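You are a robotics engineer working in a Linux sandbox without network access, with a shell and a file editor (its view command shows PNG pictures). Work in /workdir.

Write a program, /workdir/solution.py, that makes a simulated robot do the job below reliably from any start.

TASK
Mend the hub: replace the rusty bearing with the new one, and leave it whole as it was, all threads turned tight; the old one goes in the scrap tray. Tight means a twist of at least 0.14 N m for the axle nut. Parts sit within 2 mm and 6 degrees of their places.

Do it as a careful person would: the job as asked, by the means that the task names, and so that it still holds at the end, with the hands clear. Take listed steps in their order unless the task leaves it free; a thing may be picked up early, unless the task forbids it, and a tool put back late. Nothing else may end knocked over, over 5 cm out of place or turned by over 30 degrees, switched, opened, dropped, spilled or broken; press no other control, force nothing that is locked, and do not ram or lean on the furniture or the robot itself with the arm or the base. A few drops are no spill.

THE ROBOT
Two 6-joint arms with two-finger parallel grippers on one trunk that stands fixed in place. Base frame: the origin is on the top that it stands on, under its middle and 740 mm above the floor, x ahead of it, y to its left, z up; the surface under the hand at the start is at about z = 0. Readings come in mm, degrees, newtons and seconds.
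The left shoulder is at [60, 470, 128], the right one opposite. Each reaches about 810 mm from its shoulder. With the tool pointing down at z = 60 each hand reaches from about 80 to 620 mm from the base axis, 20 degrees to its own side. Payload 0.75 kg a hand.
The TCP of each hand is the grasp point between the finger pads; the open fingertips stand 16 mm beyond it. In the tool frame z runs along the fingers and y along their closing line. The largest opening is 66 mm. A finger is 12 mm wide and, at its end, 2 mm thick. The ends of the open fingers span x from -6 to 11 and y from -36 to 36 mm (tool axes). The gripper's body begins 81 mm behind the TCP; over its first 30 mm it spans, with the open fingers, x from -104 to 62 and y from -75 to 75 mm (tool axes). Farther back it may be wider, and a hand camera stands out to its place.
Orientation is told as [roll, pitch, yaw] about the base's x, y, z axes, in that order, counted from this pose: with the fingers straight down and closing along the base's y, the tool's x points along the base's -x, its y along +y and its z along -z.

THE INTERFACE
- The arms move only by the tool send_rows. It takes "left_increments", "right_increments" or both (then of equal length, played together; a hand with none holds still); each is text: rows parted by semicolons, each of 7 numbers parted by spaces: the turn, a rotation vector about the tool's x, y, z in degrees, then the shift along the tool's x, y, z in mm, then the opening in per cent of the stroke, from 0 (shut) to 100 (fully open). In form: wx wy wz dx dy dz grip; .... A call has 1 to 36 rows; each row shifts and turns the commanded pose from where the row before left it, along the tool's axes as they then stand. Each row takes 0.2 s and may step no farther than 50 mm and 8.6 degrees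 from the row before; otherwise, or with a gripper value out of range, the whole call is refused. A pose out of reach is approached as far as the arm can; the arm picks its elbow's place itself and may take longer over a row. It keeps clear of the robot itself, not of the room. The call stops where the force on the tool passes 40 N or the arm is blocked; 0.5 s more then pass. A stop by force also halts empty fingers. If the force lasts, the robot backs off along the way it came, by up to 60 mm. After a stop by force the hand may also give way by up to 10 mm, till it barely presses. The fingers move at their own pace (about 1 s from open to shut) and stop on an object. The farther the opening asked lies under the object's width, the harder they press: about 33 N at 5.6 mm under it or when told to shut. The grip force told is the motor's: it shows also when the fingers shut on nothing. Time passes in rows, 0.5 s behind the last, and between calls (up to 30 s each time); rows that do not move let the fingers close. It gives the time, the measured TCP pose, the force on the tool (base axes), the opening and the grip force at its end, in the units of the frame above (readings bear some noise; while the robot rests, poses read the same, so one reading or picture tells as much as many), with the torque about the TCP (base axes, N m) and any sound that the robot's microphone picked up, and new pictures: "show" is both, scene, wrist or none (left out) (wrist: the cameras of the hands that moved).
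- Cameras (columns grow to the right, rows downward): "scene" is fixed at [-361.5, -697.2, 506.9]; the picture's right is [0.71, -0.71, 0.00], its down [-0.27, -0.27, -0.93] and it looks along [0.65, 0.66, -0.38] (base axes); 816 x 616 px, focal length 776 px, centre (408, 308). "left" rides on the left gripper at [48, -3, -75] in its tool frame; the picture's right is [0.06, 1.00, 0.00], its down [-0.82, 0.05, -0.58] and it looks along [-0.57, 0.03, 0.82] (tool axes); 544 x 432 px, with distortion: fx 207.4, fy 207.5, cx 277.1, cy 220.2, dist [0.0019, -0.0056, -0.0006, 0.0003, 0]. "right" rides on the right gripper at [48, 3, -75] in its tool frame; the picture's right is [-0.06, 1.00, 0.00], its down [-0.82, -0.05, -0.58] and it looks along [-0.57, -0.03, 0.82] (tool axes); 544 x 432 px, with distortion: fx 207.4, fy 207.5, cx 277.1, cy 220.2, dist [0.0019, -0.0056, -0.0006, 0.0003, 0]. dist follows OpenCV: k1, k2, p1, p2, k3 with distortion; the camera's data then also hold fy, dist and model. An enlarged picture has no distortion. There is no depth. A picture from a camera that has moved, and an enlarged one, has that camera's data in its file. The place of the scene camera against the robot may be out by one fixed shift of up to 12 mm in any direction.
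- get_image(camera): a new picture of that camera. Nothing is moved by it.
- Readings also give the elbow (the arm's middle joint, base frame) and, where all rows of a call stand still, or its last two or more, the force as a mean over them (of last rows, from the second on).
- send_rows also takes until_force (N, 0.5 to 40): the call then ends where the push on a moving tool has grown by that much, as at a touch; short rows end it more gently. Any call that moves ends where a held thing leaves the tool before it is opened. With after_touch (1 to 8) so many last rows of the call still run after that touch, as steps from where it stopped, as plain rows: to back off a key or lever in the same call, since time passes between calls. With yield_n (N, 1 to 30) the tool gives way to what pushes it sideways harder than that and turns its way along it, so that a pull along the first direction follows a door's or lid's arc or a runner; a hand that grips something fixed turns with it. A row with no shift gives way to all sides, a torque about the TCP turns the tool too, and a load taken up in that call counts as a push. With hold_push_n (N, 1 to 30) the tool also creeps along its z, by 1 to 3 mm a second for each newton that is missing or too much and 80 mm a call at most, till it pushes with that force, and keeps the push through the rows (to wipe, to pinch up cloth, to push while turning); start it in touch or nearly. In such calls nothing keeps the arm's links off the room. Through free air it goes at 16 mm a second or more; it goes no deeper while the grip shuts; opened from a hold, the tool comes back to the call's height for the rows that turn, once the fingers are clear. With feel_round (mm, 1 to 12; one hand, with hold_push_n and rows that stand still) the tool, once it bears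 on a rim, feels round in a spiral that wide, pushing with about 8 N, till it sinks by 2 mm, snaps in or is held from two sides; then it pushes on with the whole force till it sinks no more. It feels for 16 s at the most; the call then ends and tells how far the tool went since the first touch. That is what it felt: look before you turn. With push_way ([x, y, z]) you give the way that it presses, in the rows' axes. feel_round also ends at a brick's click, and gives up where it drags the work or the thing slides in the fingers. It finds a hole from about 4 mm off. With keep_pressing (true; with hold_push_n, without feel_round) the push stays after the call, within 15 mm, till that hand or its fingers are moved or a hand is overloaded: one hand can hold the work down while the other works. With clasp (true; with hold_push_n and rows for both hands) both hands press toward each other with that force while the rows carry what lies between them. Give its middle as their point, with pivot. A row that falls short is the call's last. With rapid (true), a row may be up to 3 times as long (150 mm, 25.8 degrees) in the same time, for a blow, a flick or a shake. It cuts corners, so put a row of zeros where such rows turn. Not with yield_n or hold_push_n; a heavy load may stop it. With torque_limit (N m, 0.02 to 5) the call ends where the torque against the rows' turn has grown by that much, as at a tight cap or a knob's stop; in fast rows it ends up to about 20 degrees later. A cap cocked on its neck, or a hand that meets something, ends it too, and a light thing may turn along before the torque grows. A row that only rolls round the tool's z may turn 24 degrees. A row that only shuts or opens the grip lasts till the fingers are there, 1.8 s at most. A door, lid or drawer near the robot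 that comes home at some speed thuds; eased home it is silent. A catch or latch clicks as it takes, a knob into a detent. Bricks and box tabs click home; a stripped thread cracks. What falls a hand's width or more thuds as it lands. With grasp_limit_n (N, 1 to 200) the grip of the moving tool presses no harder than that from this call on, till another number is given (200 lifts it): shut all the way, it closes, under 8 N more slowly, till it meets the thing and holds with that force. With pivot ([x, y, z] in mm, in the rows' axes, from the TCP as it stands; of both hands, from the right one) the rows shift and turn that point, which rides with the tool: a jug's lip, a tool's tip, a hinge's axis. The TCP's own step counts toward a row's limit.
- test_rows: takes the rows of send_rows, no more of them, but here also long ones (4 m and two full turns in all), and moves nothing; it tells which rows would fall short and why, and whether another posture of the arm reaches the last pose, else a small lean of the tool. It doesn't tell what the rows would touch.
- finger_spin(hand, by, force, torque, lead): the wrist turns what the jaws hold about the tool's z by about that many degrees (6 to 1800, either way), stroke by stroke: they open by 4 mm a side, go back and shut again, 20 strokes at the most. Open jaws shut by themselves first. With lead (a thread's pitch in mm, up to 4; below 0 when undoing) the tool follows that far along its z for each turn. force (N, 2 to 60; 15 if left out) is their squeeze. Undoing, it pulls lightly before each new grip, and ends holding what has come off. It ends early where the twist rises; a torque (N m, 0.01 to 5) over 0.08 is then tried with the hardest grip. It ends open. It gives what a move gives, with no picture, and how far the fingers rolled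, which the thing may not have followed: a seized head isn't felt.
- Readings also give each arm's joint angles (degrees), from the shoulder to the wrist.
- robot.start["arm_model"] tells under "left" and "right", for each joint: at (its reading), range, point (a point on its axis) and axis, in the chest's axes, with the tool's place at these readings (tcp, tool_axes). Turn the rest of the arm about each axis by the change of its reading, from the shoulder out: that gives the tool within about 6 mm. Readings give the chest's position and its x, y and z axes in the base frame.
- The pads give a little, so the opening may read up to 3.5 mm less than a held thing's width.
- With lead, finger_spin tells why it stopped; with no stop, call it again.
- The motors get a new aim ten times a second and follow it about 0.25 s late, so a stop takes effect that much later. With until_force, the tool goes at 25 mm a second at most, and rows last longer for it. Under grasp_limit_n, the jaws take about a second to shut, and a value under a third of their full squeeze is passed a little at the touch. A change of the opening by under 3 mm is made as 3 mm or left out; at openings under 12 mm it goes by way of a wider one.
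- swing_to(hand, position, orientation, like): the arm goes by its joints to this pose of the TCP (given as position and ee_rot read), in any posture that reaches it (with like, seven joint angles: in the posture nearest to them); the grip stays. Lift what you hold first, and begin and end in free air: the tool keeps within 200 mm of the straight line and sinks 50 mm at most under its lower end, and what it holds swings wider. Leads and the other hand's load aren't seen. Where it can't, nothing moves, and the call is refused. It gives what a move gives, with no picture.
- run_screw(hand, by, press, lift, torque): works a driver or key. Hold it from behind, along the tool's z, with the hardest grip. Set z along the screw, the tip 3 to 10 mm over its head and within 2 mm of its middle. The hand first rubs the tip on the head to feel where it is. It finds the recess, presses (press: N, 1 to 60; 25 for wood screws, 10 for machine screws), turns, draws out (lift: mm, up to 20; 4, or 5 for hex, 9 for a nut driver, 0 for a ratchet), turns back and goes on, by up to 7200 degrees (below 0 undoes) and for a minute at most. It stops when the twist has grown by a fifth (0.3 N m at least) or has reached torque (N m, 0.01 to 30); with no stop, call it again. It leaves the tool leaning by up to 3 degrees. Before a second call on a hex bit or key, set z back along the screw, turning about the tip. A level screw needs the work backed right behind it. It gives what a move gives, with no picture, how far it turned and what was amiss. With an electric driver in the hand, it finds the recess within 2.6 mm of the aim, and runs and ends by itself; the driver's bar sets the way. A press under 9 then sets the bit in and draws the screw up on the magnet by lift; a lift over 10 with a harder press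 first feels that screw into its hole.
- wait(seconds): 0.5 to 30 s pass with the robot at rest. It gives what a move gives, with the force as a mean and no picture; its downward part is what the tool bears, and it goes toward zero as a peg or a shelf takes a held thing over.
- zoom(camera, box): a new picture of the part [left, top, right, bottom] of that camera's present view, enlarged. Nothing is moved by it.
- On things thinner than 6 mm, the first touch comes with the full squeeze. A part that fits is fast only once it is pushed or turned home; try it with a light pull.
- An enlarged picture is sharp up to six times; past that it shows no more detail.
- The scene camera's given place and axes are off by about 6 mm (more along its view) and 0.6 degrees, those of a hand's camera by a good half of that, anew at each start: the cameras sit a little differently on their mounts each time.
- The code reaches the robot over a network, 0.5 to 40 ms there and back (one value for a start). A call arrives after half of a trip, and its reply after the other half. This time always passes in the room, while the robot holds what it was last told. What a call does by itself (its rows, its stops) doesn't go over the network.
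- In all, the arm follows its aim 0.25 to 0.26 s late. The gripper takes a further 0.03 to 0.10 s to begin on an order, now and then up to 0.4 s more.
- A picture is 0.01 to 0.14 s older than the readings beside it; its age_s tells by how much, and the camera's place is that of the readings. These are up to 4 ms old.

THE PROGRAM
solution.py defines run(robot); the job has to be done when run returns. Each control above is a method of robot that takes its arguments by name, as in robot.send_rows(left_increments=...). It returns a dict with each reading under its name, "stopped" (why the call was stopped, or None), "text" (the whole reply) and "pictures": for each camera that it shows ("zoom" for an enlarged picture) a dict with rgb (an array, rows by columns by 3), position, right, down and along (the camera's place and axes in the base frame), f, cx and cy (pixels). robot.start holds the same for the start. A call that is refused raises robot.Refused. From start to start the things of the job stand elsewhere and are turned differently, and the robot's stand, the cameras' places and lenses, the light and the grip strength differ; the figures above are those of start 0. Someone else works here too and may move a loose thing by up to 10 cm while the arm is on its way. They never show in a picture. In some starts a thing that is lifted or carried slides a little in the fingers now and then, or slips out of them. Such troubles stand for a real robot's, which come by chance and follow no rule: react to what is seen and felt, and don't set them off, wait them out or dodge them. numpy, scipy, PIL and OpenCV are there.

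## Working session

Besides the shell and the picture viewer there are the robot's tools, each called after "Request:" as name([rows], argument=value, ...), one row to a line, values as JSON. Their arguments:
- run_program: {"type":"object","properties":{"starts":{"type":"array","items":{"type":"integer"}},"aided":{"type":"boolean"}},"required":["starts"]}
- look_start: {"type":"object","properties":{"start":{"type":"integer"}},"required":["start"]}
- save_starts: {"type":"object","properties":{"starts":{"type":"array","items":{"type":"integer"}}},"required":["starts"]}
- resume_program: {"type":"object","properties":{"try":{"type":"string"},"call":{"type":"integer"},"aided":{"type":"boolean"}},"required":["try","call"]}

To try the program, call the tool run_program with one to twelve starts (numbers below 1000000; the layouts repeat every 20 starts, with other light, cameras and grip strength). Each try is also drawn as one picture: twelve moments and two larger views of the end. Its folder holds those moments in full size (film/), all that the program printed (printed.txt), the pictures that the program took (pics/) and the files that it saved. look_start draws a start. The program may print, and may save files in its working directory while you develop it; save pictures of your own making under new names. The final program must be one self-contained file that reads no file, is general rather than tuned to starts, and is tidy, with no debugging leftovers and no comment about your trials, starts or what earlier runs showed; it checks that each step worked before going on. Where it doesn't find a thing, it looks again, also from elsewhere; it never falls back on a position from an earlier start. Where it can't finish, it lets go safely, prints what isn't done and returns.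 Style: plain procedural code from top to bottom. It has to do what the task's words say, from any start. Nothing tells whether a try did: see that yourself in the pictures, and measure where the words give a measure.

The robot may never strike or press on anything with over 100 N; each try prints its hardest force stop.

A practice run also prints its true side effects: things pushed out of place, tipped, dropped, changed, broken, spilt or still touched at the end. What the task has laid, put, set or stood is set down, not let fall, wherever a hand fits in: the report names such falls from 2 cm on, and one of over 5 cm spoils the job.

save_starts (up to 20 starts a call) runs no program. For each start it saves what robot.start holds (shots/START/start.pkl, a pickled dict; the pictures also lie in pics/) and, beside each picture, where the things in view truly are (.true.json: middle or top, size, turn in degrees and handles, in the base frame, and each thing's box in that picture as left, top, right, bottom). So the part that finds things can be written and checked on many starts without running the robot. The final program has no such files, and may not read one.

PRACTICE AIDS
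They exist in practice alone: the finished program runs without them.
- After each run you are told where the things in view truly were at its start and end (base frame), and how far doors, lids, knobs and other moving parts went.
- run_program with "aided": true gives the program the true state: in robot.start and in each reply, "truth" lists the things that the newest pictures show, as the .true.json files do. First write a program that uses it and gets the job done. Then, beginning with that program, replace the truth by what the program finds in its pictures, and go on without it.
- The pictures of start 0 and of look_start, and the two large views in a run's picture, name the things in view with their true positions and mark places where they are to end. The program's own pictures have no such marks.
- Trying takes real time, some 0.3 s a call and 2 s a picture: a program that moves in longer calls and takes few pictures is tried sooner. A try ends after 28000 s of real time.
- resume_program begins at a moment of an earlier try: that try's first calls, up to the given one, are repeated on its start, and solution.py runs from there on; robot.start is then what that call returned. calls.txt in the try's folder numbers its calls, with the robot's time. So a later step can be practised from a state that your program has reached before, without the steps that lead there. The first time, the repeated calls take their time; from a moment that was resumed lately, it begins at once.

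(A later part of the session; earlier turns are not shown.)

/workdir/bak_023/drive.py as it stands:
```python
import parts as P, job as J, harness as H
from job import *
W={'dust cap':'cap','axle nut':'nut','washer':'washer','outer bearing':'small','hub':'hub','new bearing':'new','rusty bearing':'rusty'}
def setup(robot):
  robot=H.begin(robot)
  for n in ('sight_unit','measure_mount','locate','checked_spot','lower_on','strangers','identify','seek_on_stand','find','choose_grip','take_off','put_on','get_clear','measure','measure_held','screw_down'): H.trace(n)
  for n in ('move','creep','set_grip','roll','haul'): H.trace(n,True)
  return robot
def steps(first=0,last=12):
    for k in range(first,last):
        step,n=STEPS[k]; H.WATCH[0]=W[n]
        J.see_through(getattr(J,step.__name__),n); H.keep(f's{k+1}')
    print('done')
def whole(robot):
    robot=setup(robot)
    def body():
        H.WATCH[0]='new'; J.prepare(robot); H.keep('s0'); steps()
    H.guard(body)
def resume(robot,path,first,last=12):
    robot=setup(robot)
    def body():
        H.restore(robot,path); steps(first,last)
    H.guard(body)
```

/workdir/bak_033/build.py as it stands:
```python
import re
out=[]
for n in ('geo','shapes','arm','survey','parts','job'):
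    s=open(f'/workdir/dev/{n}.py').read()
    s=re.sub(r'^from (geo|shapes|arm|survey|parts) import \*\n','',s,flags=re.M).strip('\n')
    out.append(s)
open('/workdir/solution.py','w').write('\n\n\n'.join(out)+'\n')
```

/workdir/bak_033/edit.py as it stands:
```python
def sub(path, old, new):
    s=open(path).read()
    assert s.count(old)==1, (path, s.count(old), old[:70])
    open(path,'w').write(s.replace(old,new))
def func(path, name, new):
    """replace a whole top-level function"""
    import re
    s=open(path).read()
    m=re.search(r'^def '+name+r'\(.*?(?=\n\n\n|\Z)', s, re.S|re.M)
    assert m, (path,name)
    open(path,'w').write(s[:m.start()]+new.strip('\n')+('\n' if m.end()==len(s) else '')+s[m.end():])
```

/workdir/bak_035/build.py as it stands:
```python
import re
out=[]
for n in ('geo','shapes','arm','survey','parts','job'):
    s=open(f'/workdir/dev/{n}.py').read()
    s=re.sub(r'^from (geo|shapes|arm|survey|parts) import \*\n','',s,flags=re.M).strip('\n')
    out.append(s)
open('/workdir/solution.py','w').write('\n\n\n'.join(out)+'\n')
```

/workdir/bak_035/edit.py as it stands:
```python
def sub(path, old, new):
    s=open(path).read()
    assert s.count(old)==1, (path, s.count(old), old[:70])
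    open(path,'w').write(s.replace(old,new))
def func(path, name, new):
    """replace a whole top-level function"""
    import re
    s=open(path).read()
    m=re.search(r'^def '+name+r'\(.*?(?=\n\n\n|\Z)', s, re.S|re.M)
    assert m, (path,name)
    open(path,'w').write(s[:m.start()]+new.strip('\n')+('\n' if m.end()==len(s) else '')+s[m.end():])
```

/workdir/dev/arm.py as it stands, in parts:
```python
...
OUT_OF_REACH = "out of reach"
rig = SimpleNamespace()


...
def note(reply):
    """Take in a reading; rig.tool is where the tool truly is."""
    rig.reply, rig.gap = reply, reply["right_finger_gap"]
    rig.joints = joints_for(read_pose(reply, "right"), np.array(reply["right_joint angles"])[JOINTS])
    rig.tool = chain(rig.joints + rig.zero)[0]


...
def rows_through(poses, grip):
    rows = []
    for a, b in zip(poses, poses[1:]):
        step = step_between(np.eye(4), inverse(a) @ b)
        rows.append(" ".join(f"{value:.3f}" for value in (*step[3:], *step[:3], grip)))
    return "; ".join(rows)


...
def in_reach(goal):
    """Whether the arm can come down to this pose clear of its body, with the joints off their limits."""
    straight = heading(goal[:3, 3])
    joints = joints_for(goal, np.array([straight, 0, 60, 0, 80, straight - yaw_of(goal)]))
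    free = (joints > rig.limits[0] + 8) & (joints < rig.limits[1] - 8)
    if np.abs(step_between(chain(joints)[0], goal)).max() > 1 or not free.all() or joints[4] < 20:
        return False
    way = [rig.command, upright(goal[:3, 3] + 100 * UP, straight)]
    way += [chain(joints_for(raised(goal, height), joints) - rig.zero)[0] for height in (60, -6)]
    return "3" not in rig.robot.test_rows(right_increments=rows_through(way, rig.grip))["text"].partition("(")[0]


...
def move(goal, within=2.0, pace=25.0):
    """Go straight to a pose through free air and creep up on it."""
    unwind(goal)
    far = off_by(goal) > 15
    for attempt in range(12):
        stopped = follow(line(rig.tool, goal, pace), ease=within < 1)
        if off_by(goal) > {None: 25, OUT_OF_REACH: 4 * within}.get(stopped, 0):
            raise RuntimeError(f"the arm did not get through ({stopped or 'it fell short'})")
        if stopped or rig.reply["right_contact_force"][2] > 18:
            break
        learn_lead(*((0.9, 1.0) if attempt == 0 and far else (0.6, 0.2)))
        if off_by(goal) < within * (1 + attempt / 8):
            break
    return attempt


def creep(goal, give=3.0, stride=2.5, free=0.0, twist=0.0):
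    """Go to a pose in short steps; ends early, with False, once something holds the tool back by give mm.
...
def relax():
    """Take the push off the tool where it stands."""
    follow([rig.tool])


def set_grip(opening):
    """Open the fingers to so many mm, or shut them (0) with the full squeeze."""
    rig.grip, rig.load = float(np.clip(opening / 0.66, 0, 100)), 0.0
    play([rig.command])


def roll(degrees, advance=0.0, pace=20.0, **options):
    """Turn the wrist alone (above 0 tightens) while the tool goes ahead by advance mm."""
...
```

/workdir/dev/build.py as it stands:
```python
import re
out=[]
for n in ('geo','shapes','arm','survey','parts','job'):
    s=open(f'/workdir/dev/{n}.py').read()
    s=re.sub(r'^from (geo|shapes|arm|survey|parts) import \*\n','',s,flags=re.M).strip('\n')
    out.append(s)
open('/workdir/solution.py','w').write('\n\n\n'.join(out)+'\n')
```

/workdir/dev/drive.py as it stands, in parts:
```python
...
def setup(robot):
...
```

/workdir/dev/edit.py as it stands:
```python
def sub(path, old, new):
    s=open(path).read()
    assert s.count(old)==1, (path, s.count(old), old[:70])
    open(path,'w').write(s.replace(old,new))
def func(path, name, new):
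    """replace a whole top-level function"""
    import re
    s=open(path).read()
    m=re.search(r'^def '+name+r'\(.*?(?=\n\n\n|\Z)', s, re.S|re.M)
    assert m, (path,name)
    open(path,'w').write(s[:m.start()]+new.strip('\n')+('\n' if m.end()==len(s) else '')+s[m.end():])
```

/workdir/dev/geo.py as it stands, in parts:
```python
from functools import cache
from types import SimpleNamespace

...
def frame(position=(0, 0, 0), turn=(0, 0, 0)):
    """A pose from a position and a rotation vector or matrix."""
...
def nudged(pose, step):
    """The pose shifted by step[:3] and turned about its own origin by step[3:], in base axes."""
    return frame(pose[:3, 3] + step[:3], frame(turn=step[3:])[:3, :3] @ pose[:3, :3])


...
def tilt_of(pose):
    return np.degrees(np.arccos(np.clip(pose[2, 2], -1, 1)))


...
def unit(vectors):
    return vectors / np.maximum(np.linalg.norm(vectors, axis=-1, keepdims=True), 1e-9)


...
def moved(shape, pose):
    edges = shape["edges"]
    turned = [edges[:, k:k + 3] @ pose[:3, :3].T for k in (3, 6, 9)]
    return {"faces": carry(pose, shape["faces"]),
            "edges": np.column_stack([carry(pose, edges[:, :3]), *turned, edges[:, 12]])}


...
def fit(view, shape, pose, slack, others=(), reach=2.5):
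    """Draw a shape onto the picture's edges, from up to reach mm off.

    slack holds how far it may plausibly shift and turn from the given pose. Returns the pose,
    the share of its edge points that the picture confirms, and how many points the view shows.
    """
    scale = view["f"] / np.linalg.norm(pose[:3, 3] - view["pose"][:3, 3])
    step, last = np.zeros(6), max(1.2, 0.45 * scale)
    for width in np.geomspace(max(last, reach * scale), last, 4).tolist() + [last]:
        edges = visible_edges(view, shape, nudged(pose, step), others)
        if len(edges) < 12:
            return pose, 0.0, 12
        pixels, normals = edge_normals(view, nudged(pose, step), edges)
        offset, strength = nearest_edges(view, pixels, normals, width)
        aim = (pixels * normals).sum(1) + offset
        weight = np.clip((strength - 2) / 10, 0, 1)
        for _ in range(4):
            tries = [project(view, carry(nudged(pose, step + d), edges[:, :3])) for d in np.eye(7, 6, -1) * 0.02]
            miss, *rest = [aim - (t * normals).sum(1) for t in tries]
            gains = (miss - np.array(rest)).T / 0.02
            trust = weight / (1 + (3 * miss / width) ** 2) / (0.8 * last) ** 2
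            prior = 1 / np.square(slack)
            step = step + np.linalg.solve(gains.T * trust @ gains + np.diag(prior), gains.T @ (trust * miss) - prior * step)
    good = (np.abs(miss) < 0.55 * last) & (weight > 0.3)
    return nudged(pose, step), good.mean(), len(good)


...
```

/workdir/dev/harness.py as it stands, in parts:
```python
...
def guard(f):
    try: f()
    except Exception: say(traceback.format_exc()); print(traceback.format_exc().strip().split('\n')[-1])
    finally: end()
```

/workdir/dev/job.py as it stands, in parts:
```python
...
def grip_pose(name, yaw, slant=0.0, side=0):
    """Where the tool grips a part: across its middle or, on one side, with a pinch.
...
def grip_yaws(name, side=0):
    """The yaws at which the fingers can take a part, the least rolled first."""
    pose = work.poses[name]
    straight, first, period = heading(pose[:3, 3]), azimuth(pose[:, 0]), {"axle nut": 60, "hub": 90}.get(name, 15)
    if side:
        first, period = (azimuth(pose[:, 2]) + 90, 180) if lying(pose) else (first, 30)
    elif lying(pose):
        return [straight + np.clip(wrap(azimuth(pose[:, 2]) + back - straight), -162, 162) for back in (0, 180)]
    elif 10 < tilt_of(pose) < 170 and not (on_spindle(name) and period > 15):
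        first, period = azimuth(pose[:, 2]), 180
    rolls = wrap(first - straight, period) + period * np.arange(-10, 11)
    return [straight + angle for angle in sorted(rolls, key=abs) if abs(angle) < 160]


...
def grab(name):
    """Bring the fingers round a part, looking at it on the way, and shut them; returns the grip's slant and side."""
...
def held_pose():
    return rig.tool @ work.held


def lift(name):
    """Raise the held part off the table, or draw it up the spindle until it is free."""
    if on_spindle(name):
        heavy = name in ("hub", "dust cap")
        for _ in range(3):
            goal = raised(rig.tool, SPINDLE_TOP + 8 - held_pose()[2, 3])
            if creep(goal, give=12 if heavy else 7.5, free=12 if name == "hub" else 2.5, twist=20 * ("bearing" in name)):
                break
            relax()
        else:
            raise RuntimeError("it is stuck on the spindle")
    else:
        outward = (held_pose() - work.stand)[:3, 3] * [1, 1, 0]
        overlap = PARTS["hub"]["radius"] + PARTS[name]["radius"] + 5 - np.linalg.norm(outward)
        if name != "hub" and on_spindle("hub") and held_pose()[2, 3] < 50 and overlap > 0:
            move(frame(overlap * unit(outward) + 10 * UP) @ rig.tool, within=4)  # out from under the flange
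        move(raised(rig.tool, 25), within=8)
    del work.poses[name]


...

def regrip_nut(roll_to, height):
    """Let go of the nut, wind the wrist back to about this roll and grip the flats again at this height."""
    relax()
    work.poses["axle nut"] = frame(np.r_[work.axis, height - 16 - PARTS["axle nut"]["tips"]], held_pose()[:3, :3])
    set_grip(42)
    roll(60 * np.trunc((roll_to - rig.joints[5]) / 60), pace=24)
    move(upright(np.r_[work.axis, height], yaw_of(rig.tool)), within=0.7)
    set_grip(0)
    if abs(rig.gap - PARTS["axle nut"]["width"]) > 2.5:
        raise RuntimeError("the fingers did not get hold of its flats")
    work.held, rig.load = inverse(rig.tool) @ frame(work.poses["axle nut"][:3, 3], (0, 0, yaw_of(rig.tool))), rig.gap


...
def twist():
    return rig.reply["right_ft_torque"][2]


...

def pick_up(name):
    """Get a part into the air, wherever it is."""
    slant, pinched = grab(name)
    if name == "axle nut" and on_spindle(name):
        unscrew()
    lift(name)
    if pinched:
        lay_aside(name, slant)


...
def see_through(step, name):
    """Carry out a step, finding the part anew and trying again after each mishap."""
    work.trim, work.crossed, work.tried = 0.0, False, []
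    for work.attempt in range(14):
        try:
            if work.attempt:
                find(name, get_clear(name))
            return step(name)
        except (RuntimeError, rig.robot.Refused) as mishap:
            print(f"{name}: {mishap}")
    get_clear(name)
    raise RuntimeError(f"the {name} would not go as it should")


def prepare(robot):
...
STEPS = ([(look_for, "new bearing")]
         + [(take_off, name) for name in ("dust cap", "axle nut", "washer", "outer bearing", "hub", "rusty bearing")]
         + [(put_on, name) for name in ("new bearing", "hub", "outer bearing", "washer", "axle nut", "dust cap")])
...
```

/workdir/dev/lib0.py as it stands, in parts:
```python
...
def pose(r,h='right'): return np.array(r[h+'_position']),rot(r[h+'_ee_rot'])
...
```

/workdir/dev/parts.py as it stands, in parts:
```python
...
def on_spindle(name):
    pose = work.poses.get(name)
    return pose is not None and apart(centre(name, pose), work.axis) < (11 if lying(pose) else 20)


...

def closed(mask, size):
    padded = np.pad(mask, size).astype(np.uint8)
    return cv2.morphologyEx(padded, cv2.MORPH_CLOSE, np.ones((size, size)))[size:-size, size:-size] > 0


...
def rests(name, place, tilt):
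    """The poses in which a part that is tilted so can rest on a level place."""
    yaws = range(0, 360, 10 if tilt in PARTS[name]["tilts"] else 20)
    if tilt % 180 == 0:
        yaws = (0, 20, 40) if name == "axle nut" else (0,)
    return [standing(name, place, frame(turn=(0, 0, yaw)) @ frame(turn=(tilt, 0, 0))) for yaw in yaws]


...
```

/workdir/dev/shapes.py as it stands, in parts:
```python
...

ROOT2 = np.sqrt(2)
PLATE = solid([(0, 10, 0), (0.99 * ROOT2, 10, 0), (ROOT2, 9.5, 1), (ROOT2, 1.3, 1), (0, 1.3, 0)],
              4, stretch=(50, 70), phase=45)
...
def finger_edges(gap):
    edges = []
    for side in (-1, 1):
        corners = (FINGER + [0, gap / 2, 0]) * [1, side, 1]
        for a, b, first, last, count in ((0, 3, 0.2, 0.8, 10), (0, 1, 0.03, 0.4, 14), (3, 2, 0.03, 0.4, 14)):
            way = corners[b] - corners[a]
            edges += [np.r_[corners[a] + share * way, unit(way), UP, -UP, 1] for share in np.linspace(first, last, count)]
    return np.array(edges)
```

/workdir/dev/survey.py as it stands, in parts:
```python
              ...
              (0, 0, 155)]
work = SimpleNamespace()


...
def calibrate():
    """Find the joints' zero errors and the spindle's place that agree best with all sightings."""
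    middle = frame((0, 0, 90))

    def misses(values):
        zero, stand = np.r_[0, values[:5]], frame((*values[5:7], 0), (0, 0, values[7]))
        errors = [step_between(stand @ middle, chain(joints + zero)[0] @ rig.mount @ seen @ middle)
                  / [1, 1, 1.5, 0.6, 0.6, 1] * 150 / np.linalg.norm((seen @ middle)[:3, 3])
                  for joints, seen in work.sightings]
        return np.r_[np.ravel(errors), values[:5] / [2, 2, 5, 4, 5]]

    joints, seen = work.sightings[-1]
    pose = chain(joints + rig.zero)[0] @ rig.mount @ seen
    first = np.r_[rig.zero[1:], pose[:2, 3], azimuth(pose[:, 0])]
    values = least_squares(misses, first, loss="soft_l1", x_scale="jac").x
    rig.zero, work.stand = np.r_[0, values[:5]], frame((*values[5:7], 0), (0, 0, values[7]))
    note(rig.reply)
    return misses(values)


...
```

Request:
resume_program(try="036_start387", call=164, aided=true)

```text
start 387: the program ran to its end; ended at 346 s after 128 calls; force stops 0; side effects: none; picture: runs/037_start387/film.png
truly, at the start (base frame, mm): new bearing middle [67.0, -114.0, 8.0], turned -28.0 degrees; trailer hub middle [175.0, -200.0, 67.0], turned -90.0 degrees; dust cap middle [175.0, -200.0, 100.0], turned -90.0 degrees; scrap tray top [205.0, 30.0, 4.0], turned -90.0 degrees; fuse holder middle [270.0, 545.0, 10.0], turned -90.0 degrees; leaflet middle [527.0, -296.0, 133.0], turned -100.0 degrees
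truly, at the end (base frame, mm): new bearing middle [67.0, -114.0, 8.0], turned -28.0 degrees; trailer hub middle [175.0, -200.0, 67.0], turned -90.0 degrees; small bearing middle [175.0, -200.0, 87.0], turned -90.0 degrees; thrust washer middle [175.0, -200.0, 96.0], turned -90.0 degrees; axle nut middle [257.0, -316.0, 7.0], turned -141.0 degrees; dust cap middle [35.0, -228.0, 19.0], turned 37.0 degrees; scrap tray top [205.0, 30.0, 4.0], turned -90.0 degrees; leaflet middle [527.0, -296.0, 133.0], turned -100.0 degrees; fuse holder middle [270.0, 545.0, 10.0], turned -90.0 degrees; scrap tray middle [205.0, 30.0, 14.0], turned -90.0 degrees; pushrod middle [280.0, -740.0, 42.0], turned -90.0 degrees
[81] axle nut: dropped 
[124] axle nut: it lay awkwardly and has to be gripped anew /axle  253 -449 14 t90 y-83
[169] axle nut: it lay awkwardly and has to be gripped anew /axle  253 -451 7 t0 y-83
step done
done
```

```bash
cd /workdir/dev; cat >> drive.py <<'EOF'
def torque_test(robot):
    robot=setup(robot)
    def probe(tag):
        J.grab('axle nut'); J.regrip_nut(100, grip_pose('axle nut',0)[2,3]); out=[]
        for k in range(30):
            J.roll(-0.6); out.append(f"{twist():.2f}")
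        print(tag,' '.join(out),H.tr('nut'))
    def body():
        J.prepare(robot)
        for s in STEPS[:2]: J.see_through(*s)
        H.WATCH[0]='nut'; probe('as found'); J.relax(); work.poses['axle nut']=held_pose(); J.set_grip(66)
        J.see_through(*STEPS[2]); J.see_through(*STEPS[11]); probe('tightened')
    H.guard(body)
EOF
cat > ../solution.py <<'EOF'
import sys
sys.path.insert(0,'/workdir/dev')
import drive
def run(robot):
    drive.torque_test(robot)
EOF
```

```text
(no output)
```

Request:
run_program(starts=[361,366,372], aided=true)

```text
start 361: the program ran to its end; ended at 506 s after 393 calls; force stops 0; side effects: axle nut is still touched; picture: runs/038_start361/film.png
truly, at the start (base frame, mm): new bearing middle [13.0, -137.0, 8.0], turned -58.0 degrees; trailer hub middle [125.0, -100.0, 67.0], turned -90.0 degrees; dust cap middle [125.0, -100.0, 100.0], turned -90.0 degrees; scrap tray top [155.0, 130.0, 4.0], turned -90.0 degrees; fuse holder middle [220.0, 645.0, 10.0], turned -90.0 degrees; leaflet middle [490.0, -62.0, 133.0], turned -87.0 degrees; pushrod middle [230.0, -640.0, 42.0], turned -90.0 degrees; pushrod middle [230.0, -680.0, 42.0], turned -90.0 degrees
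truly, at the end (base frame, mm): new bearing middle [13.0, -137.0, 8.0], turned -58.0 degrees; trailer hub middle [125.0, -100.0, 67.0], turned -90.0 degrees; small bearing middle [125.0, -100.0, 87.0], turned -90.0 degrees; thrust washer middle [126.0, -100.0, 96.0], turned -116.0 degrees; axle nut middle [125.0, -100.0, 105.0], turned 6.0 degrees; dust cap middle [124.0, -245.0, 19.0], turned 149.0 degrees; scrap tray top [155.0, 130.0, 4.0], turned -90.0 degrees; scrap tray middle [155.0, 130.0, 14.0], turned -90.0 degrees; fuse holder middle [220.0, 645.0, 10.0], turned -90.0 degrees; leaflet middle [490.0, -62.0, 133.0], turned -87.0 degrees
as found -0.20 -0.33 -0.34 -0.45 -0.35 -0.39 -0.36 -0.42 -0.34 -0.39 -0.36 -0.42 -0.33 -0.41 -0.33 -0.38 -0.30 -0.36 -0.36 -0.35 -0.25 -0.34 -0.29 -0.32 -0.31 -0.24 -0.34 -0.27 -0.25 -0.23 /axle  125 -100 105 t0 y-73
tightened -0.23 -0.33 -0.37 -0.37 -0.38 -0.38 -0.36 -0.43 -0.44 -0.39 -0.32 -0.42 -0.42 -0.32 -0.41 -0.43 -0.36 -0.30 -0.35 -0.32 -0.33 -0.33 -0.26 -0.28 -0.28 -0.30 -0.24 -0.31 -0.30 -0.25 /axle  125 -100 105 t0 y6

start 366: the program ran to its end; ended at 512 s after 404 calls; force stops 0; side effects: axle nut is still touched; picture: runs/038_start366/film.png
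truly, at the start (base frame, mm): new bearing middle [69.0, -329.0, 8.0], turned 136.0 degrees; trailer hub middle [175.0, -100.0, 67.0], turned -90.0 degrees; dust cap middle [175.0, -100.0, 100.0], turned -90.0 degrees; scrap tray top [205.0, 130.0, 4.0], turned -90.0 degrees; fuse holder middle [270.0, 645.0, 10.0], turned -90.0 degrees; leaflet middle [540.0, -258.0, 133.0], turned -69.0 degrees; pushrod middle [280.0, -640.0, 42.0], turned -90.0 degrees; pushrod middle [280.0, -680.0, 42.0], turned -90.0 degrees; pushrod middle [280.0, -720.0, 42.0], turned -90.0 degrees; rocker arm middle [166.0, -670.0, 8.0], turned -90.0 degrees; pushrod middle [280.0, -760.0, 42.0], turned -90.0 degrees; pushrod holder middle [280.0, -740.0, 16.0], turned -90.0 degrees
truly, at the end (base frame, mm): new bearing middle [69.0, -329.0, 8.0], turned 136.0 degrees; trailer hub middle [175.0, -100.0, 67.0], turned -90.0 degrees; small bearing middle [175.0, -100.0, 87.0], turned -91.0 degrees; thrust washer middle [175.0, -100.0, 96.0], turned -125.0 degrees; axle nut middle [175.0, -100.0, 105.0], turned -3.0 degrees; dust cap middle [198.0, -241.0, 19.0], turned 133.0 degrees; scrap tray top [205.0, 130.0, 4.0], turned -90.0 degrees; scrap tray middle [205.0, 130.0, 14.0], turned -90.0 degrees; fuse holder middle [270.0, 645.0, 10.0], turned -90.0 degrees; leaflet middle [540.0, -258.0, 133.0], turned -69.0 degrees
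as found -0.30 -0.38 -0.42 -0.39 -0.41 -0.39 -0.41 -0.39 -0.40 -0.41 -0.37 -0.41 -0.37 -0.43 -0.39 -0.35 -0.41 -0.31 -0.36 -0.40 -0.28 -0.35 -0.26 -0.33 -0.33 -0.27 -0.27 -0.36 -0.29 -0.29 /axle  175 -100 105 t0 y-73
tightened -0.25 -0.44 -0.44 -0.42 -0.41 -0.42 -0.39 -0.40 -0.39 -0.41 -0.41 -0.44 -0.40 -0.39 -0.38 -0.36 -0.33 -0.35 -0.37 -0.32 -0.34 -0.36 -0.32 -0.30 -0.32 -0.30 -0.33 -0.29 -0.29 -0.30 /axle  175 -100 105 t0 y-3

start 372: the program ran to its end; ended at 541 s after 416 calls; force stops 0; side effects: axle nut is still touched; picture: runs/038_start372/film.png
truly, at the start (base frame, mm): new bearing middle [-8.0, -349.0, 8.0], turned -22.0 degrees; trailer hub middle [175.0, -200.0, 67.0], turned -90.0 degrees; dust cap middle [175.0, -200.0, 100.0], turned -90.0 degrees; leaflet middle [517.0, -338.0, 133.0], turned -78.0 degrees; fuse holder middle [270.0, 545.0, 10.0], turned -90.0 degrees; pushrod middle [280.0, -740.0, 42.0], turned -90.0 degrees; leaflet middle [624.0, 780.0, 133.0], turned -90.0 degrees
truly, at the end (base frame, mm): new bearing middle [-8.0, -349.0, 8.0], turned -22.0 degrees; trailer hub middle [175.0, -200.0, 67.0], turned -90.0 degrees; small bearing middle [175.0, -200.0, 87.0], turned -91.0 degrees; thrust washer middle [175.0, -201.0, 96.0], turned -162.0 degrees; axle nut middle [175.0, -200.0, 105.0], turned -7.0 degrees; dust cap middle [287.0, -293.0, 19.0], turned -21.0 degrees; scrap tray middle [205.0, 30.0, 14.0], turned -90.0 degrees; fuse holder middle [270.0, 545.0, 10.0], turned -90.0 degrees; leaflet middle [517.0, -338.0, 133.0], turned -78.0 degrees; leaflet middle [624.0, 780.0, 133.0], turned -90.0 degrees
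as found -0.35 -0.39 -0.38 -0.40 -0.38 -0.35 -0.39 -0.39 -0.34 -0.40 -0.42 -0.38 -0.35 -0.34 -0.41 -0.37 -0.35 -0.37 -0.34 -0.35 -0.33 -0.35 -0.36 -0.36 -0.35 -0.31 -0.29 -0.31 -0.23 -0.09 /axle  175 -200 105 t0 y-73
tightened -0.19 -0.34 -0.42 -0.41 -0.42 -0.42 -0.38 -0.33 -0.38 -0.42 -0.47 -0.44 -0.40 -0.40 -0.41 -0.32 -0.35 -0.33 -0.41 -0.35 -0.33 -0.27 -0.36 -0.35 -0.34 -0.24 -0.28 -0.34 -0.33 -0.30 /axle  175 -200 105 t0 y-7
```

```bash
cd /workdir/dev; python build.py; awk 'length>120{print FILENAME":"FNR": "$0}' geo.py shapes.py arm.py survey.py parts.py job.py; python - <<'EOF'
import ast,re
s=open('/workdir/solution.py').read(); t=ast.parse(s)
names=[n.name for n in t.body if isinstance(n,ast.FunctionDef)]+[x.id for n in t.body if isinstance(n,ast.Assign) for x in n.targets if isinstance(x,ast.Name)]
for n in names:
    if len(re.findall(r'\b'+n+r'\b',s))<2: print('unused',n)
print('dups',[n for n in set(names) if names.count(n)>1])
print('no doc',[n.name for n in t.body if isinstance(n,ast.FunctionDef) and not ast.get_docstring(n)])
EOF
grep -h "TEXT\|test_rows" ../runs/036_start373/log.txt | head -3; grep -rh "fall short\|would" ../runs/036_start373/calls.txt | head -3; python -m pyflakes ../solution.py 2>&1 | head
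```

```text
geo.py:147:     ray = view["pose"][:3, :3] @ [(pixel[0] + 0.5 - view["cx"]) / view["f"], (pixel[1] + 0.5 - view["cy"]) / view["f"], 1]
geo.py:234:             step = step + np.linalg.solve(gains.T * trust @ gains + np.diag(prior), gains.T @ (trust * miss) - prior * step)
shapes.py:42:             edges += [np.r_[corners[a] + share * way, unit(way), UP, -UP, 1] for share in np.linspace(first, last, count)]
parts.py:254:         cases += [(name, rests(name, place, tilt), False) for tilt in PROPPED[:4 if name in ("washer", "hub") else None]]
parts.py:293:     guesses = [frame(foot + height * UP, work.stand[:3, :3]) for height in np.arange(part["seat"], SPINDLE_TOP + 3, 3.2)]
job.py:170:             if creep(goal, give=12 if heavy else 7.5, free=12 if name == "hub" else 2.5, twist=20 * ("bearing" in name)):
job.py:458:     if name == "axle nut" and on_spindle(name) and pose[2, 3] < SPINDLE_TOP - 4 and tilt_of(pose) < 8 and not work.crossed:
unused run
dups []
no doc ['inverse', 'carry', 'step_between', 'raised', 'tilt_of', 'azimuth', 'unit', 'wrap', 'joined', 'moved', 'camera_pose', 'project', 'inside', 'sample', 'edge_normals', 'finger_edges', 'read_pose', 'yaw_of', 'joints_for', 'connect', 'rows_through', 'colour_mask', 'find_unit', 'centre', 'lowest', 'lying', 'on_spindle', 'in_tray', 'redness', 'closed', 'grown', 'patches', 'depth_in', 'search_spindle', 'search_tray', 'nearest_grip', 'backed', 'held_pose', 'unscrew', 'twist', 'sight_tray', 'prepare', 'look_for', 'run']
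[57 t=51.9] TEXT ['heard: pop']
[685 t=762.8] TEXT ['heard: thud']
python3.13: No module named pyflakes
```

```bash
cd /workdir/dev; cat > /tmp/e6.py <<'EOF'
import sys,re; sys.path.insert(0,'/workdir/dev')
from edit import *
G,H,A,S,P,J=['/workdir/dev/%s.py'%n for n in ('geo','shapes','arm','survey','parts','job')]
sub(G,'from functools import cache\n','''"""Mend the trailer hub: take it apart, scrap the rusty bearing, and build it up again on the new one.

The right hand does the work. It first calibrates its camera and its joints on the hub, then measures
each part by fitting the part's outline to the hand's pictures. Every step is checked by sight or feel;
after a mishap the part is sought anew and the step is repeated. Units are mm, degrees, N and N m.
"""
from functools import cache
''')
sub(G,'''    ray = view["pose"][:3, :3] @ [(pixel[0] + 0.5 - view["cx"]) / view["f"], (pixel[1] + 0.5 - view["cy"]) / view["f"], 1]
''','''    ray = view["pose"][:3, :3] @ np.r_[(np.add(pixel, 0.5) - (view["cx"], view["cy"])) / view["f"], 1]
''')
sub(G,'''            prior = 1 / np.square(slack)
            step = step + np.linalg.solve(gains.T * trust @ gains + np.diag(prior), gains.T @ (trust * miss) - prior * step)
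''','''            pull = gains.T @ (trust * miss) - prior * step
            step = step + np.linalg.solve(gains.T * trust @ gains + np.diag(prior), pull)
''')
sub(G,'''    step, last = np.zeros(6), max(1.2, 0.45 * scale)
''','''    step, last, prior = np.zeros(6), max(1.2, 0.45 * scale), 1 / np.square(slack)
''')
sub(H,'''            way = corners[b] - corners[a]
            edges += [np.r_[corners[a] + share * way, unit(way), UP, -UP, 1] for share in np.linspace(first, last, count)]
''','''            way, shares = corners[b] - corners[a], np.linspace(first, last, count)
            edges += [np.r_[corners[a] + share * way, unit(way), UP, -UP, 1] for share in shares]
''')
sub(H,'ROOT2 = np.sqrt(2)\n','''# Each shape has its origin in the middle of its foot, and z up as it stands when fitted.
ROOT2 = np.sqrt(2)
''')
sub(P,'''        cases += [(name, rests(name, place, tilt), False) for tilt in PROPPED[:4 if name in ("washer", "hub") else None]]
''','''        tilts = PROPPED[:4] if name in ("washer", "hub") else PROPPED
        cases += [(name, rests(name, place, tilt), False) for tilt in tilts]
''')
sub(P,'''    guesses = [frame(foot + height * UP, work.stand[:3, :3]) for height in np.arange(part["seat"], SPINDLE_TOP + 3, 3.2)]
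''','''    heights = np.arange(part["seat"], SPINDLE_TOP + 3, 3.2)
    guesses = [frame(foot + height * UP, work.stand[:3, :3]) for height in heights]
''')
sub(J,'''        heavy = name in ("hub", "dust cap")
''','''        give, free = {"hub": (12, 12), "dust cap": (12, 2.5)}.get(name, (7.5, 2.5))
''')
sub(J,'''            if creep(goal, give=12 if heavy else 7.5, free=12 if name == "hub" else 2.5, twist=20 * ("bearing" in name)):''',
'''            if creep(goal, give=give, free=free, twist=20 if "bearing" in name else 0):''')
sub(J,'''    pose = work.poses[name]
    if name == "axle nut" and on_spindle(name) and pose[2, 3] < SPINDLE_TOP - 4 and tilt_of(pose) < 8 and not work.crossed:
''','''    threaded = on_spindle(name) and work.poses[name][2, 3] < SPINDLE_TOP - 4 and tilt_of(work.poses[name]) < 8
    if name == "axle nut" and threaded and not work.crossed:
''')
sub(A,'''            break
    return attempt
''','''            break
''')
sub(S,'''    note(rig.reply)
    return misses(values)
''','''    note(rig.reply)
''')
sub(A,'''    return "3" not in rig.robot.test_rows(right_increments=rows_through(way, rig.grip))["text"].partition("(")[0]''',
'''    short_rows = rig.robot.test_rows(right_increments=rows_through(way, rig.grip))["text"].partition("(")[0]
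    return "3" not in short_rows''')
sub(J,'''    for work.attempt in range(14):
        try:
            if work.attempt:''','''    for attempt in range(14):
        work.attempt = attempt
        try:
            if attempt:''')
docs={G:{'carry':"Points given in a pose's own frame, in the frame that the pose is given in.",
 'step_between':"The shift and the turn that nudged() needs to get from a to b.",
 'project':"The pixels at which a view shows points.",
 'edge_normals':"The pixels of a shape's edge points, and the directions across the edges there."},
 H:{'finger_edges':"The stretches of the fingers' outline that the hand's camera sees."},
 A:{'joints_for':"The joint angles for a pose of the tool, worked out from nearby ones.",
 'connect':"Set up the arm's model and state from the readings at the start.",
 'rows_through':"The text of the rows that lead from each of these poses to the next."},
 S:{'find_unit':"Look for the blue cap from one place after another and take a first sighting of the hub under it."},
 P:{'redness':"How red a bearing looks, which tells rust from steel.",
 'patches':"The connected patches of a map that are large enough to matter.",
 'depth_in':"How far, in mm, each cell of a map lies inside the mask."},
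 J:{'unscrew':"Turn the gripped nut off its thread, stroke by stroke.",
 'sight_tray':"Look at the tray again, as it may have been moved.",
 'nearest_grip':"A chosen grip, brought up to date with the part's latest pose.",
 'prepare':"Find the work, calibrate the arm on it and note where all fitted parts are."}}
for path,d in docs.items():
    s=open(path).read()
    for n,t in d.items():
        s,k=re.subn(r'^(def '+n+r'\(.*\):\n)',lambda m:m[1]+'    """'+t+'"""\n',s,flags=re.M); assert k==1,n
    open(path,'w').write(s)
sub(A,'rig = SimpleNamespace()\n','''# The arm's model and state: command (the last pose sent), tool (where it truly is), zero (the joints' errors),
# lead (how far ahead each joint is commanded, either way), mount (the camera on the tool), load (the opening in a hold).
rig = SimpleNamespace()
'''.replace("either way), mount (the camera on the tool), load (the opening in a hold).","either way), mount (the camera's place), load (the gap in a hold)."))
sub(S,'work = SimpleNamespace()\n','''# What is known of the job: stand and axis (the spindle), tray, poses (of the parts at rest), held (the pose of the
# part in the hand), seen, bare and large (maps of the table), tall (a fence round the large things).
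work = SimpleNamespace()
''')
sub(J,'def regrip_nut(','# ---------------------------------------------------------------- the nut and the cap\n\ndef regrip_nut(')
sub(J,'def pick_up(','# ---------------------------------------------------------------- the job\n\ndef pick_up(')
sub(P,'def closed(','# ---------------------------------------------------------------- searching for a part\n\ndef closed(')
EOF
python /tmp/e6.py; python build.py; awk 'length>120{print FILENAME":"FNR": "$0}' ../solution.py; python -c "
import sys; sys.path.insert(0,'/workdir'); import solution"; rm -rf /workdir/__pycache__; wc ../solution.py; rm -rf ../bak_038; cp -r /workdir/dev ../bak_038; cp ../solution.py ../bak_038/solution_built.py
```

```text
 1619 10200 75587 ../solution.py
```

Request:
run_program(starts=[404,405,406,407,408,409,410,411,412,413,414,415])

```text
start 404: the program ran to its end; ended at 956 s after 816 calls; force stops 0; side effects: none; picture: runs/039_start404/film.png
truly, at the start (base frame, mm): new bearing middle [79.0, -324.0, 8.0], turned 51.0 degrees; trailer hub middle [175.0, -100.0, 67.0], turned -90.0 degrees; dust cap middle [175.0, -100.0, 100.0], turned -90.0 degrees; scrap tray top [205.0, 130.0, 4.0], turned -90.0 degrees; fuse holder middle [270.0, 645.0, 10.0], turned -90.0 degrees; pushrod middle [280.0, -640.0, 42.0], turned -90.0 degrees; pushrod middle [280.0, -680.0, 42.0], turned -90.0 degrees; pushrod middle [280.0, -720.0, 42.0], turned -90.0 degrees; rocker arm middle [166.0, -670.0, 8.0], turned -90.0 degrees
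truly, at the end (base frame, mm): trailer hub middle [175.0, -100.0, 67.0], turned -88.0 degrees; dust cap middle [175.0, -100.0, 100.0], turned 56.0 degrees; rusty bearing middle [206.0, 112.0, 12.0], turned -88.0 degrees; scrap tray top [205.0, 130.0, 4.0], turned -90.0 degrees; scrap tray middle [205.0, 130.0, 14.0], turned -90.0 degrees; fuse holder middle [270.0, 645.0, 10.0], turned -90.0 degrees; leaflet middle [567.0, -127.0, 133.0], turned -92.0 degrees
new bearing: it had to be gripped anew
The hub is mended.

start 405: the program ran to its end; ended at 961 s after 803 calls; force stops 0; side effects: none; picture: runs/039_start405/film.png
truly, at the start (base frame, mm): new bearing middle [221.0, -214.0, 8.0], turned -7.0 degrees; trailer hub middle [175.0, -100.0, 67.0], turned -90.0 degrees; dust cap middle [175.0, -100.0, 100.0], turned -90.0 degrees; scrap tray top [205.0, 130.0, 4.0], turned -90.0 degrees; leaflet middle [434.0, -36.0, 133.0], turned -100.0 degrees; scrap tray middle [205.0, 130.0, 14.0], turned -90.0 degrees; pushrod middle [280.0, -640.0, 42.0], turned -90.0 degrees
truly, at the end (base frame, mm): new bearing middle [175.0, -100.0, 50.0], turned 147.0 degrees; trailer hub middle [175.0, -100.0, 67.0], turned -89.0 degrees; dust cap middle [175.0, -100.0, 100.0], turned -102.0 degrees; rusty bearing middle [203.0, 111.0, 12.0], turned -87.0 degrees; scrap tray top [205.0, 134.0, 4.0], turned -90.0 degrees; leaflet middle [434.0, -36.0, 133.0], turned -100.0 degrees; scrap tray middle [205.0, 134.0, 14.0], turned -90.0 degrees; fuse holder middle [270.0, 645.0, 10.0], turned -90.0 degrees
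outer bearing: it is not where it was
The hub is mended.

start 406: the program ran to its end; ended at 1068 s after 922 calls; force stops 0; side effects: none; picture: runs/039_start406/film.png
truly, at the start (base frame, mm): new bearing middle [69.0, -329.0, 8.0], turned 136.0 degrees; trailer hub middle [175.0, -100.0, 67.0], turned -90.0 degrees; dust cap middle [175.0, -100.0, 100.0], turned -90.0 degrees; leaflet middle [540.0, -258.0, 133.0], turned -69.0 degrees; pushrod middle [280.0, -640.0, 42.0], turned -90.0 degrees; fuse holder middle [270.0, 645.0, 10.0], turned -90.0 degrees; pushrod middle [280.0, -680.0, 42.0], turned -90.0 degrees; pushrod middle [280.0, -720.0, 42.0], turned -90.0 degrees; pushrod holder middle [280.0, -740.0, 16.0], turned -90.0 degrees; rocker arm middle [166.0, -725.0, 8.0], turned -90.0 degrees
truly, at the end (base frame, mm): trailer hub middle [175.0, -98.0, 67.0], turned -90.0 degrees; dust cap middle [175.0, -98.0, 100.0], turned -76.0 degrees; rusty bearing middle [204.0, 116.0, 12.0], turned -104.0 degrees; scrap tray top [205.0, 130.0, 4.0], turned -90.0 degrees; scrap tray middle [205.0, 130.0, 14.0], turned -90.0 degrees; fuse holder middle [270.0, 645.0, 10.0], turned -90.0 degrees; leaflet middle [540.0, -258.0, 133.0], turned -69.0 degrees
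rusty bearing: it slipped out of the fingers
new bearing: it had to be gripped anew
axle nut: it slipped out of the fingers
The hub is mended.

start 407: the program ran to its end; ended at 1019 s after 848 calls; force stops 0; side effects: none; picture: runs/039_start407/film.png
truly, at the start (base frame, mm): new bearing middle [67.0, -114.0, 8.0], turned -28.0 degrees; trailer hub middle [175.0, -200.0, 67.0], turned -90.0 degrees; dust cap middle [175.0, -200.0, 100.0], turned -90.0 degrees; leaflet middle [527.0, -296.0, 133.0], turned -100.0 degrees; fuse holder middle [270.0, 545.0, 10.0], turned -90.0 degrees; pushrod middle [280.0, -740.0, 42.0], turned -90.0 degrees; leaflet middle [624.0, 780.0, 133.0], turned -90.0 degrees
truly, at the end (base frame, mm): trailer hub middle [175.0, -201.0, 67.0], turned -90.0 degrees; dust cap middle [175.0, -201.0, 100.0], turned -41.0 degrees; rusty bearing middle [205.0, 11.0, 12.0], turned -77.0 degrees; scrap tray top [205.0, 30.0, 4.0], turned -90.0 degrees; fuse holder middle [270.0, 545.0, 10.0], turned -90.0 degrees; scrap tray middle [205.0, 30.0, 14.0], turned -90.0 degrees; leaflet middle [527.0, -296.0, 133.0], turned -100.0 degrees; leaflet middle [624.0, 780.0, 133.0], turned -90.0 degrees
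new bearing: it slipped out of the fingers
new bearing: it had to be gripped anew
The hub is mended.

start 408: the program ran to its end; ended at 955 s after 814 calls; force stops 0; side effects: none; picture: runs/039_start408/film.png
truly, at the start (base frame, mm): new bearing middle [65.0, -155.0, 8.0], turned 58.0 degrees; trailer hub middle [175.0, -100.0, 67.0], turned -90.0 degrees; dust cap middle [175.0, -100.0, 100.0], turned -90.0 degrees; scrap tray top [205.0, 130.0, 4.0], turned -90.0 degrees; fuse holder middle [270.0, 645.0, 10.0], turned -90.0 degrees; leaflet middle [459.0, -88.0, 133.0], turned -73.0 degrees
truly, at the end (base frame, mm): trailer hub middle [176.0, -100.0, 67.0], turned -90.0 degrees; dust cap middle [176.0, -100.0, 100.0], turned -138.0 degrees; rusty bearing middle [205.0, 113.0, 12.0], turned -88.0 degrees; scrap tray top [205.0, 130.0, 4.0], turned -90.0 degrees; leaflet middle [459.0, -88.0, 133.0], turned -73.0 degrees; scrap tray middle [205.0, 130.0, 14.0], turned -90.0 degrees; fuse holder middle [270.0, 645.0, 10.0], turned -90.0 degrees
hub: it slipped out of the fingers
The hub is mended.

start 409: the program ran to its end; ended at 1171 s after 999 calls; force stops 0; side effects: none; picture: runs/039_start409/film.png
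truly, at the start (base frame, mm): new bearing middle [287.0, -80.0, 8.0], turned -169.0 degrees; trailer hub middle [175.0, -100.0, 67.0], turned -90.0 degrees; dust cap middle [175.0, -100.0, 100.0], turned -90.0 degrees; scrap tray top [205.0, 130.0, 4.0], turned -90.0 degrees; leaflet middle [483.0, -208.0, 133.0], turned -106.0 degrees; scrap tray middle [205.0, 130.0, 14.0], turned -90.0 degrees; pushrod middle [280.0, -640.0, 42.0], turned -90.0 degrees
truly, at the end (base frame, mm): new bearing middle [175.0, -100.0, 50.0], turned 179.0 degrees; trailer hub middle [174.0, -100.0, 67.0], turned -178.0 degrees; dust cap middle [174.0, -100.0, 100.0], turned 135.0 degrees; rusty bearing middle [204.0, 115.0, 12.0], turned -89.0 degrees; scrap tray top [205.0, 130.0, 4.0], turned -90.0 degrees; scrap tray middle [205.0, 130.0, 14.0], turned -90.0 degrees; fuse holder middle [270.0, 645.0, 10.0], turned -90.0 degrees; leaflet middle [483.0, -208.0, 133.0], turned -106.0 degrees
washer: it slipped out of the fingers
washer: the fingers cannot get at it
washer: the fingers cannot get at it
washer: the fingers cannot get at it
washer: it slipped out of the fingers
washer: it is not where it was
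washer: something is in the way of the fingers
hub: it slipped out of the fingers
axle nut: it slipped out of the fingers
The hub is mended.

start 410: the program ran to its end; ended at 977 s after 840 calls; force stops 0; side effects: none; picture: runs/039_start410/film.png
truly, at the start (base frame, mm): new bearing middle [186.0, -289.0, 8.0], turned -83.0 degrees; trailer hub middle [175.0, -100.0, 67.0], turned -90.0 degrees; dust cap middle [175.0, -100.0, 100.0], turned -90.0 degrees; scrap tray top [205.0, 130.0, 4.0], turned -90.0 degrees; leaflet middle [515.0, -175.0, 133.0], turned -70.0 degrees; fuse holder middle [270.0, 645.0, 10.0], turned -90.0 degrees; pushrod middle [280.0, -640.0, 42.0], turned -90.0 degrees
truly, at the end (base frame, mm): trailer hub middle [175.0, -99.0, 67.0], turned -88.0 degrees; dust cap middle [175.0, -99.0, 100.0], turned 103.0 degrees; rusty bearing middle [209.0, 113.0, 12.0], turned -89.0 degrees; scrap tray top [205.0, 130.0, 4.0], turned -90.0 degrees; scrap tray middle [205.0, 130.0, 14.0], turned -90.0 degrees; fuse holder middle [270.0, 645.0, 10.0], turned -90.0 degrees; leaflet middle [515.0, -175.0, 133.0], turned -70.0 degrees
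outer bearing: it is not where it was
washer: it slipped out of the fingers
axle nut: it slipped out of the fingers
The hub is mended.

start 411: the program ran to its end; ended at 951 s after 784 calls; force stops 0; side effects: none; picture: runs/039_start411/film.png
truly, at the start (base frame, mm): new bearing middle [278.0, -122.0, 8.0], turned -124.0 degrees; trailer hub middle [175.0, -100.0, 67.0], turned -90.0 degrees; dust cap middle [175.0, -100.0, 100.0], turned -90.0 degrees; scrap tray top [205.0, 130.0, 4.0], turned -90.0 degrees; leaflet middle [470.0, -38.0, 133.0], turned -99.0 degrees; scrap tray middle [205.0, 130.0, 14.0], turned -90.0 degrees
truly, at the end (base frame, mm): new bearing middle [175.0, -100.0, 50.0], turned -146.0 degrees; trailer hub middle [175.0, -100.0, 67.0], turned -89.0 degrees; dust cap middle [175.0, -100.0, 100.0], turned 110.0 degrees; rusty bearing middle [206.0, 112.0, 12.0], turned -89.0 degrees; scrap tray top [205.0, 130.0, 4.0], turned -90.0 degrees; scrap tray middle [205.0, 130.0, 14.0], turned -90.0 degrees; leaflet middle [470.0, -38.0, 133.0], turned -99.0 degrees; fuse holder middle [270.0, 645.0, 10.0], turned -90.0 degrees
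The hub is mended.

start 412: the program ran to its end; ended at 992 s after 838 calls; force stops 0; side effects: none; picture: runs/039_start412/film.png
truly, at the start (base frame, mm): new bearing middle [-8.0, -349.0, 8.0], turned -22.0 degrees; trailer hub middle [175.0, -200.0, 67.0], turned -90.0 degrees; dust cap middle [175.0, -200.0, 100.0], turned -90.0 degrees; leaflet middle [517.0, -338.0, 133.0], turned -78.0 degrees; fuse holder middle [270.0, 545.0, 10.0], turned -90.0 degrees; pushrod middle [280.0, -740.0, 42.0], turned -90.0 degrees; pushrod middle [280.0, -780.0, 42.0], turned -90.0 degrees; leaflet middle [624.0, 780.0, 133.0], turned -90.0 degrees
truly, at the end (base frame, mm): trailer hub middle [175.0, -199.0, 67.0], turned -89.0 degrees; dust cap middle [175.0, -199.0, 100.0], turned 95.0 degrees; rusty bearing middle [206.0, 9.0, 12.0], turned -71.0 degrees; scrap tray top [205.0, 30.0, 4.0], turned -90.0 degrees; fuse holder middle [270.0, 545.0, 10.0], turned -90.0 degrees; scrap tray middle [205.0, 30.0, 14.0], turned -90.0 degrees; leaflet middle [517.0, -338.0, 133.0], turned -78.0 degrees; leaflet middle [624.0, 780.0, 133.0], turned -90.0 degrees
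new bearing: it had to be gripped anew
hub: it is not seen in the fingers
The hub is mended.

start 413: the program ran to its end; ended at 1036 s after 885 calls; force stops 0; side effects: none; picture: runs/039_start413/film.png
truly, at the start (base frame, mm): new bearing middle [204.0, -242.0, 8.0], turned 25.0 degrees; trailer hub middle [175.0, -100.0, 67.0], turned -90.0 degrees; dust cap middle [175.0, -100.0, 100.0], turned -90.0 degrees; scrap tray top [205.0, 130.0, 4.0], turned -90.0 degrees; fuse holder middle [270.0, 645.0, 10.0], turned -90.0 degrees; leaflet middle [428.0, -9.0, 133.0], turned -81.0 degrees; pushrod middle [280.0, -640.0, 42.0], turned -90.0 degrees; pushrod middle [280.0, -680.0, 42.0], turned -90.0 degrees
truly, at the end (base frame, mm): trailer hub middle [175.0, -100.0, 67.0], turned -89.0 degrees; dust cap middle [175.0, -100.0, 100.0], turned -10.0 degrees; rusty bearing middle [206.0, 113.0, 12.0], turned -89.0 degrees; scrap tray top [205.0, 130.0, 4.0], turned -90.0 degrees; leaflet middle [428.0, -9.0, 133.0], turned -81.0 degrees; scrap tray middle [205.0, 130.0, 14.0], turned -90.0 degrees; fuse holder middle [270.0, 645.0, 10.0], turned -90.0 degrees
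washer: it slipped out of the fingers
axle nut: it slipped out of the fingers
The hub is mended.

start 414: the program ran to its end; ended at 998 s after 835 calls; force stops 0; side effects: none; picture: runs/039_start414/film.png
truly, at the start (base frame, mm): new bearing middle [227.0, -293.0, 8.0], turned 6.0 degrees; trailer hub middle [175.0, -100.0, 67.0], turned -90.0 degrees; dust cap middle [175.0, -100.0, 100.0], turned -90.0 degrees; scrap tray top [205.0, 130.0, 4.0], turned -90.0 degrees; leaflet middle [428.0, -196.0, 133.0], turned -81.0 degrees; fuse holder middle [270.0, 645.0, 10.0], turned -90.0 degrees; pushrod middle [280.0, -640.0, 42.0], turned -90.0 degrees; pushrod middle [280.0, -680.0, 42.0], turned -90.0 degrees; pushrod middle [280.0, -720.0, 42.0], turned -90.0 degrees; pushrod holder middle [280.0, -740.0, 16.0], turned -90.0 degrees; pushrod middle [280.0, -760.0, 42.0], turned -90.0 degrees
truly, at the end (base frame, mm): trailer hub middle [175.0, -99.0, 67.0], turned -90.0 degrees; dust cap middle [175.0, -99.0, 100.0], turned 144.0 degrees; rusty bearing middle [205.0, 112.0, 12.0], turned -97.0 degrees; scrap tray top [205.0, 130.0, 4.0], turned -90.0 degrees; leaflet middle [428.0, -196.0, 133.0], turned -81.0 degrees; scrap tray middle [205.0, 130.0, 14.0], turned -90.0 degrees; fuse holder middle [270.0, 645.0, 10.0], turned -90.0 degrees
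rusty bearing: it slipped out of the fingers
The hub is mended.

start 415: the program ran to its end; ended at 933 s after 775 calls; force stops 0; side effects: none; picture: runs/039_start415/film.png
truly, at the start (base frame, mm): new bearing middle [225.0, -296.0, 8.0], turned -104.0 degrees; trailer hub middle [175.0, -150.0, 67.0], turned -90.0 degrees; dust cap middle [175.0, -150.0, 100.0], turned -90.0 degrees; scrap tray top [205.0, 80.0, 4.0], turned -90.0 degrees; fuse holder middle [270.0, 595.0, 10.0], turned -90.0 degrees; pushrod middle [280.0, -690.0, 42.0], turned -90.0 degrees; pushrod middle [280.0, -730.0, 42.0], turned -90.0 degrees
truly, at the end (base frame, mm): trailer hub middle [175.0, -149.0, 67.0], turned -90.0 degrees; dust cap middle [175.0, -149.0, 100.0], turned 153.0 degrees; rusty bearing middle [204.0, 61.0, 12.0], turned -90.0 degrees; scrap tray top [205.0, 80.0, 4.0], turned -90.0 degrees; scrap tray middle [205.0, 80.0, 14.0], turned -90.0 degrees; fuse holder middle [270.0, 595.0, 10.0], turned -90.0 degrees; leaflet middle [543.0, -41.0, 133.0], turned -99.0 degrees
The hub is mended.
```

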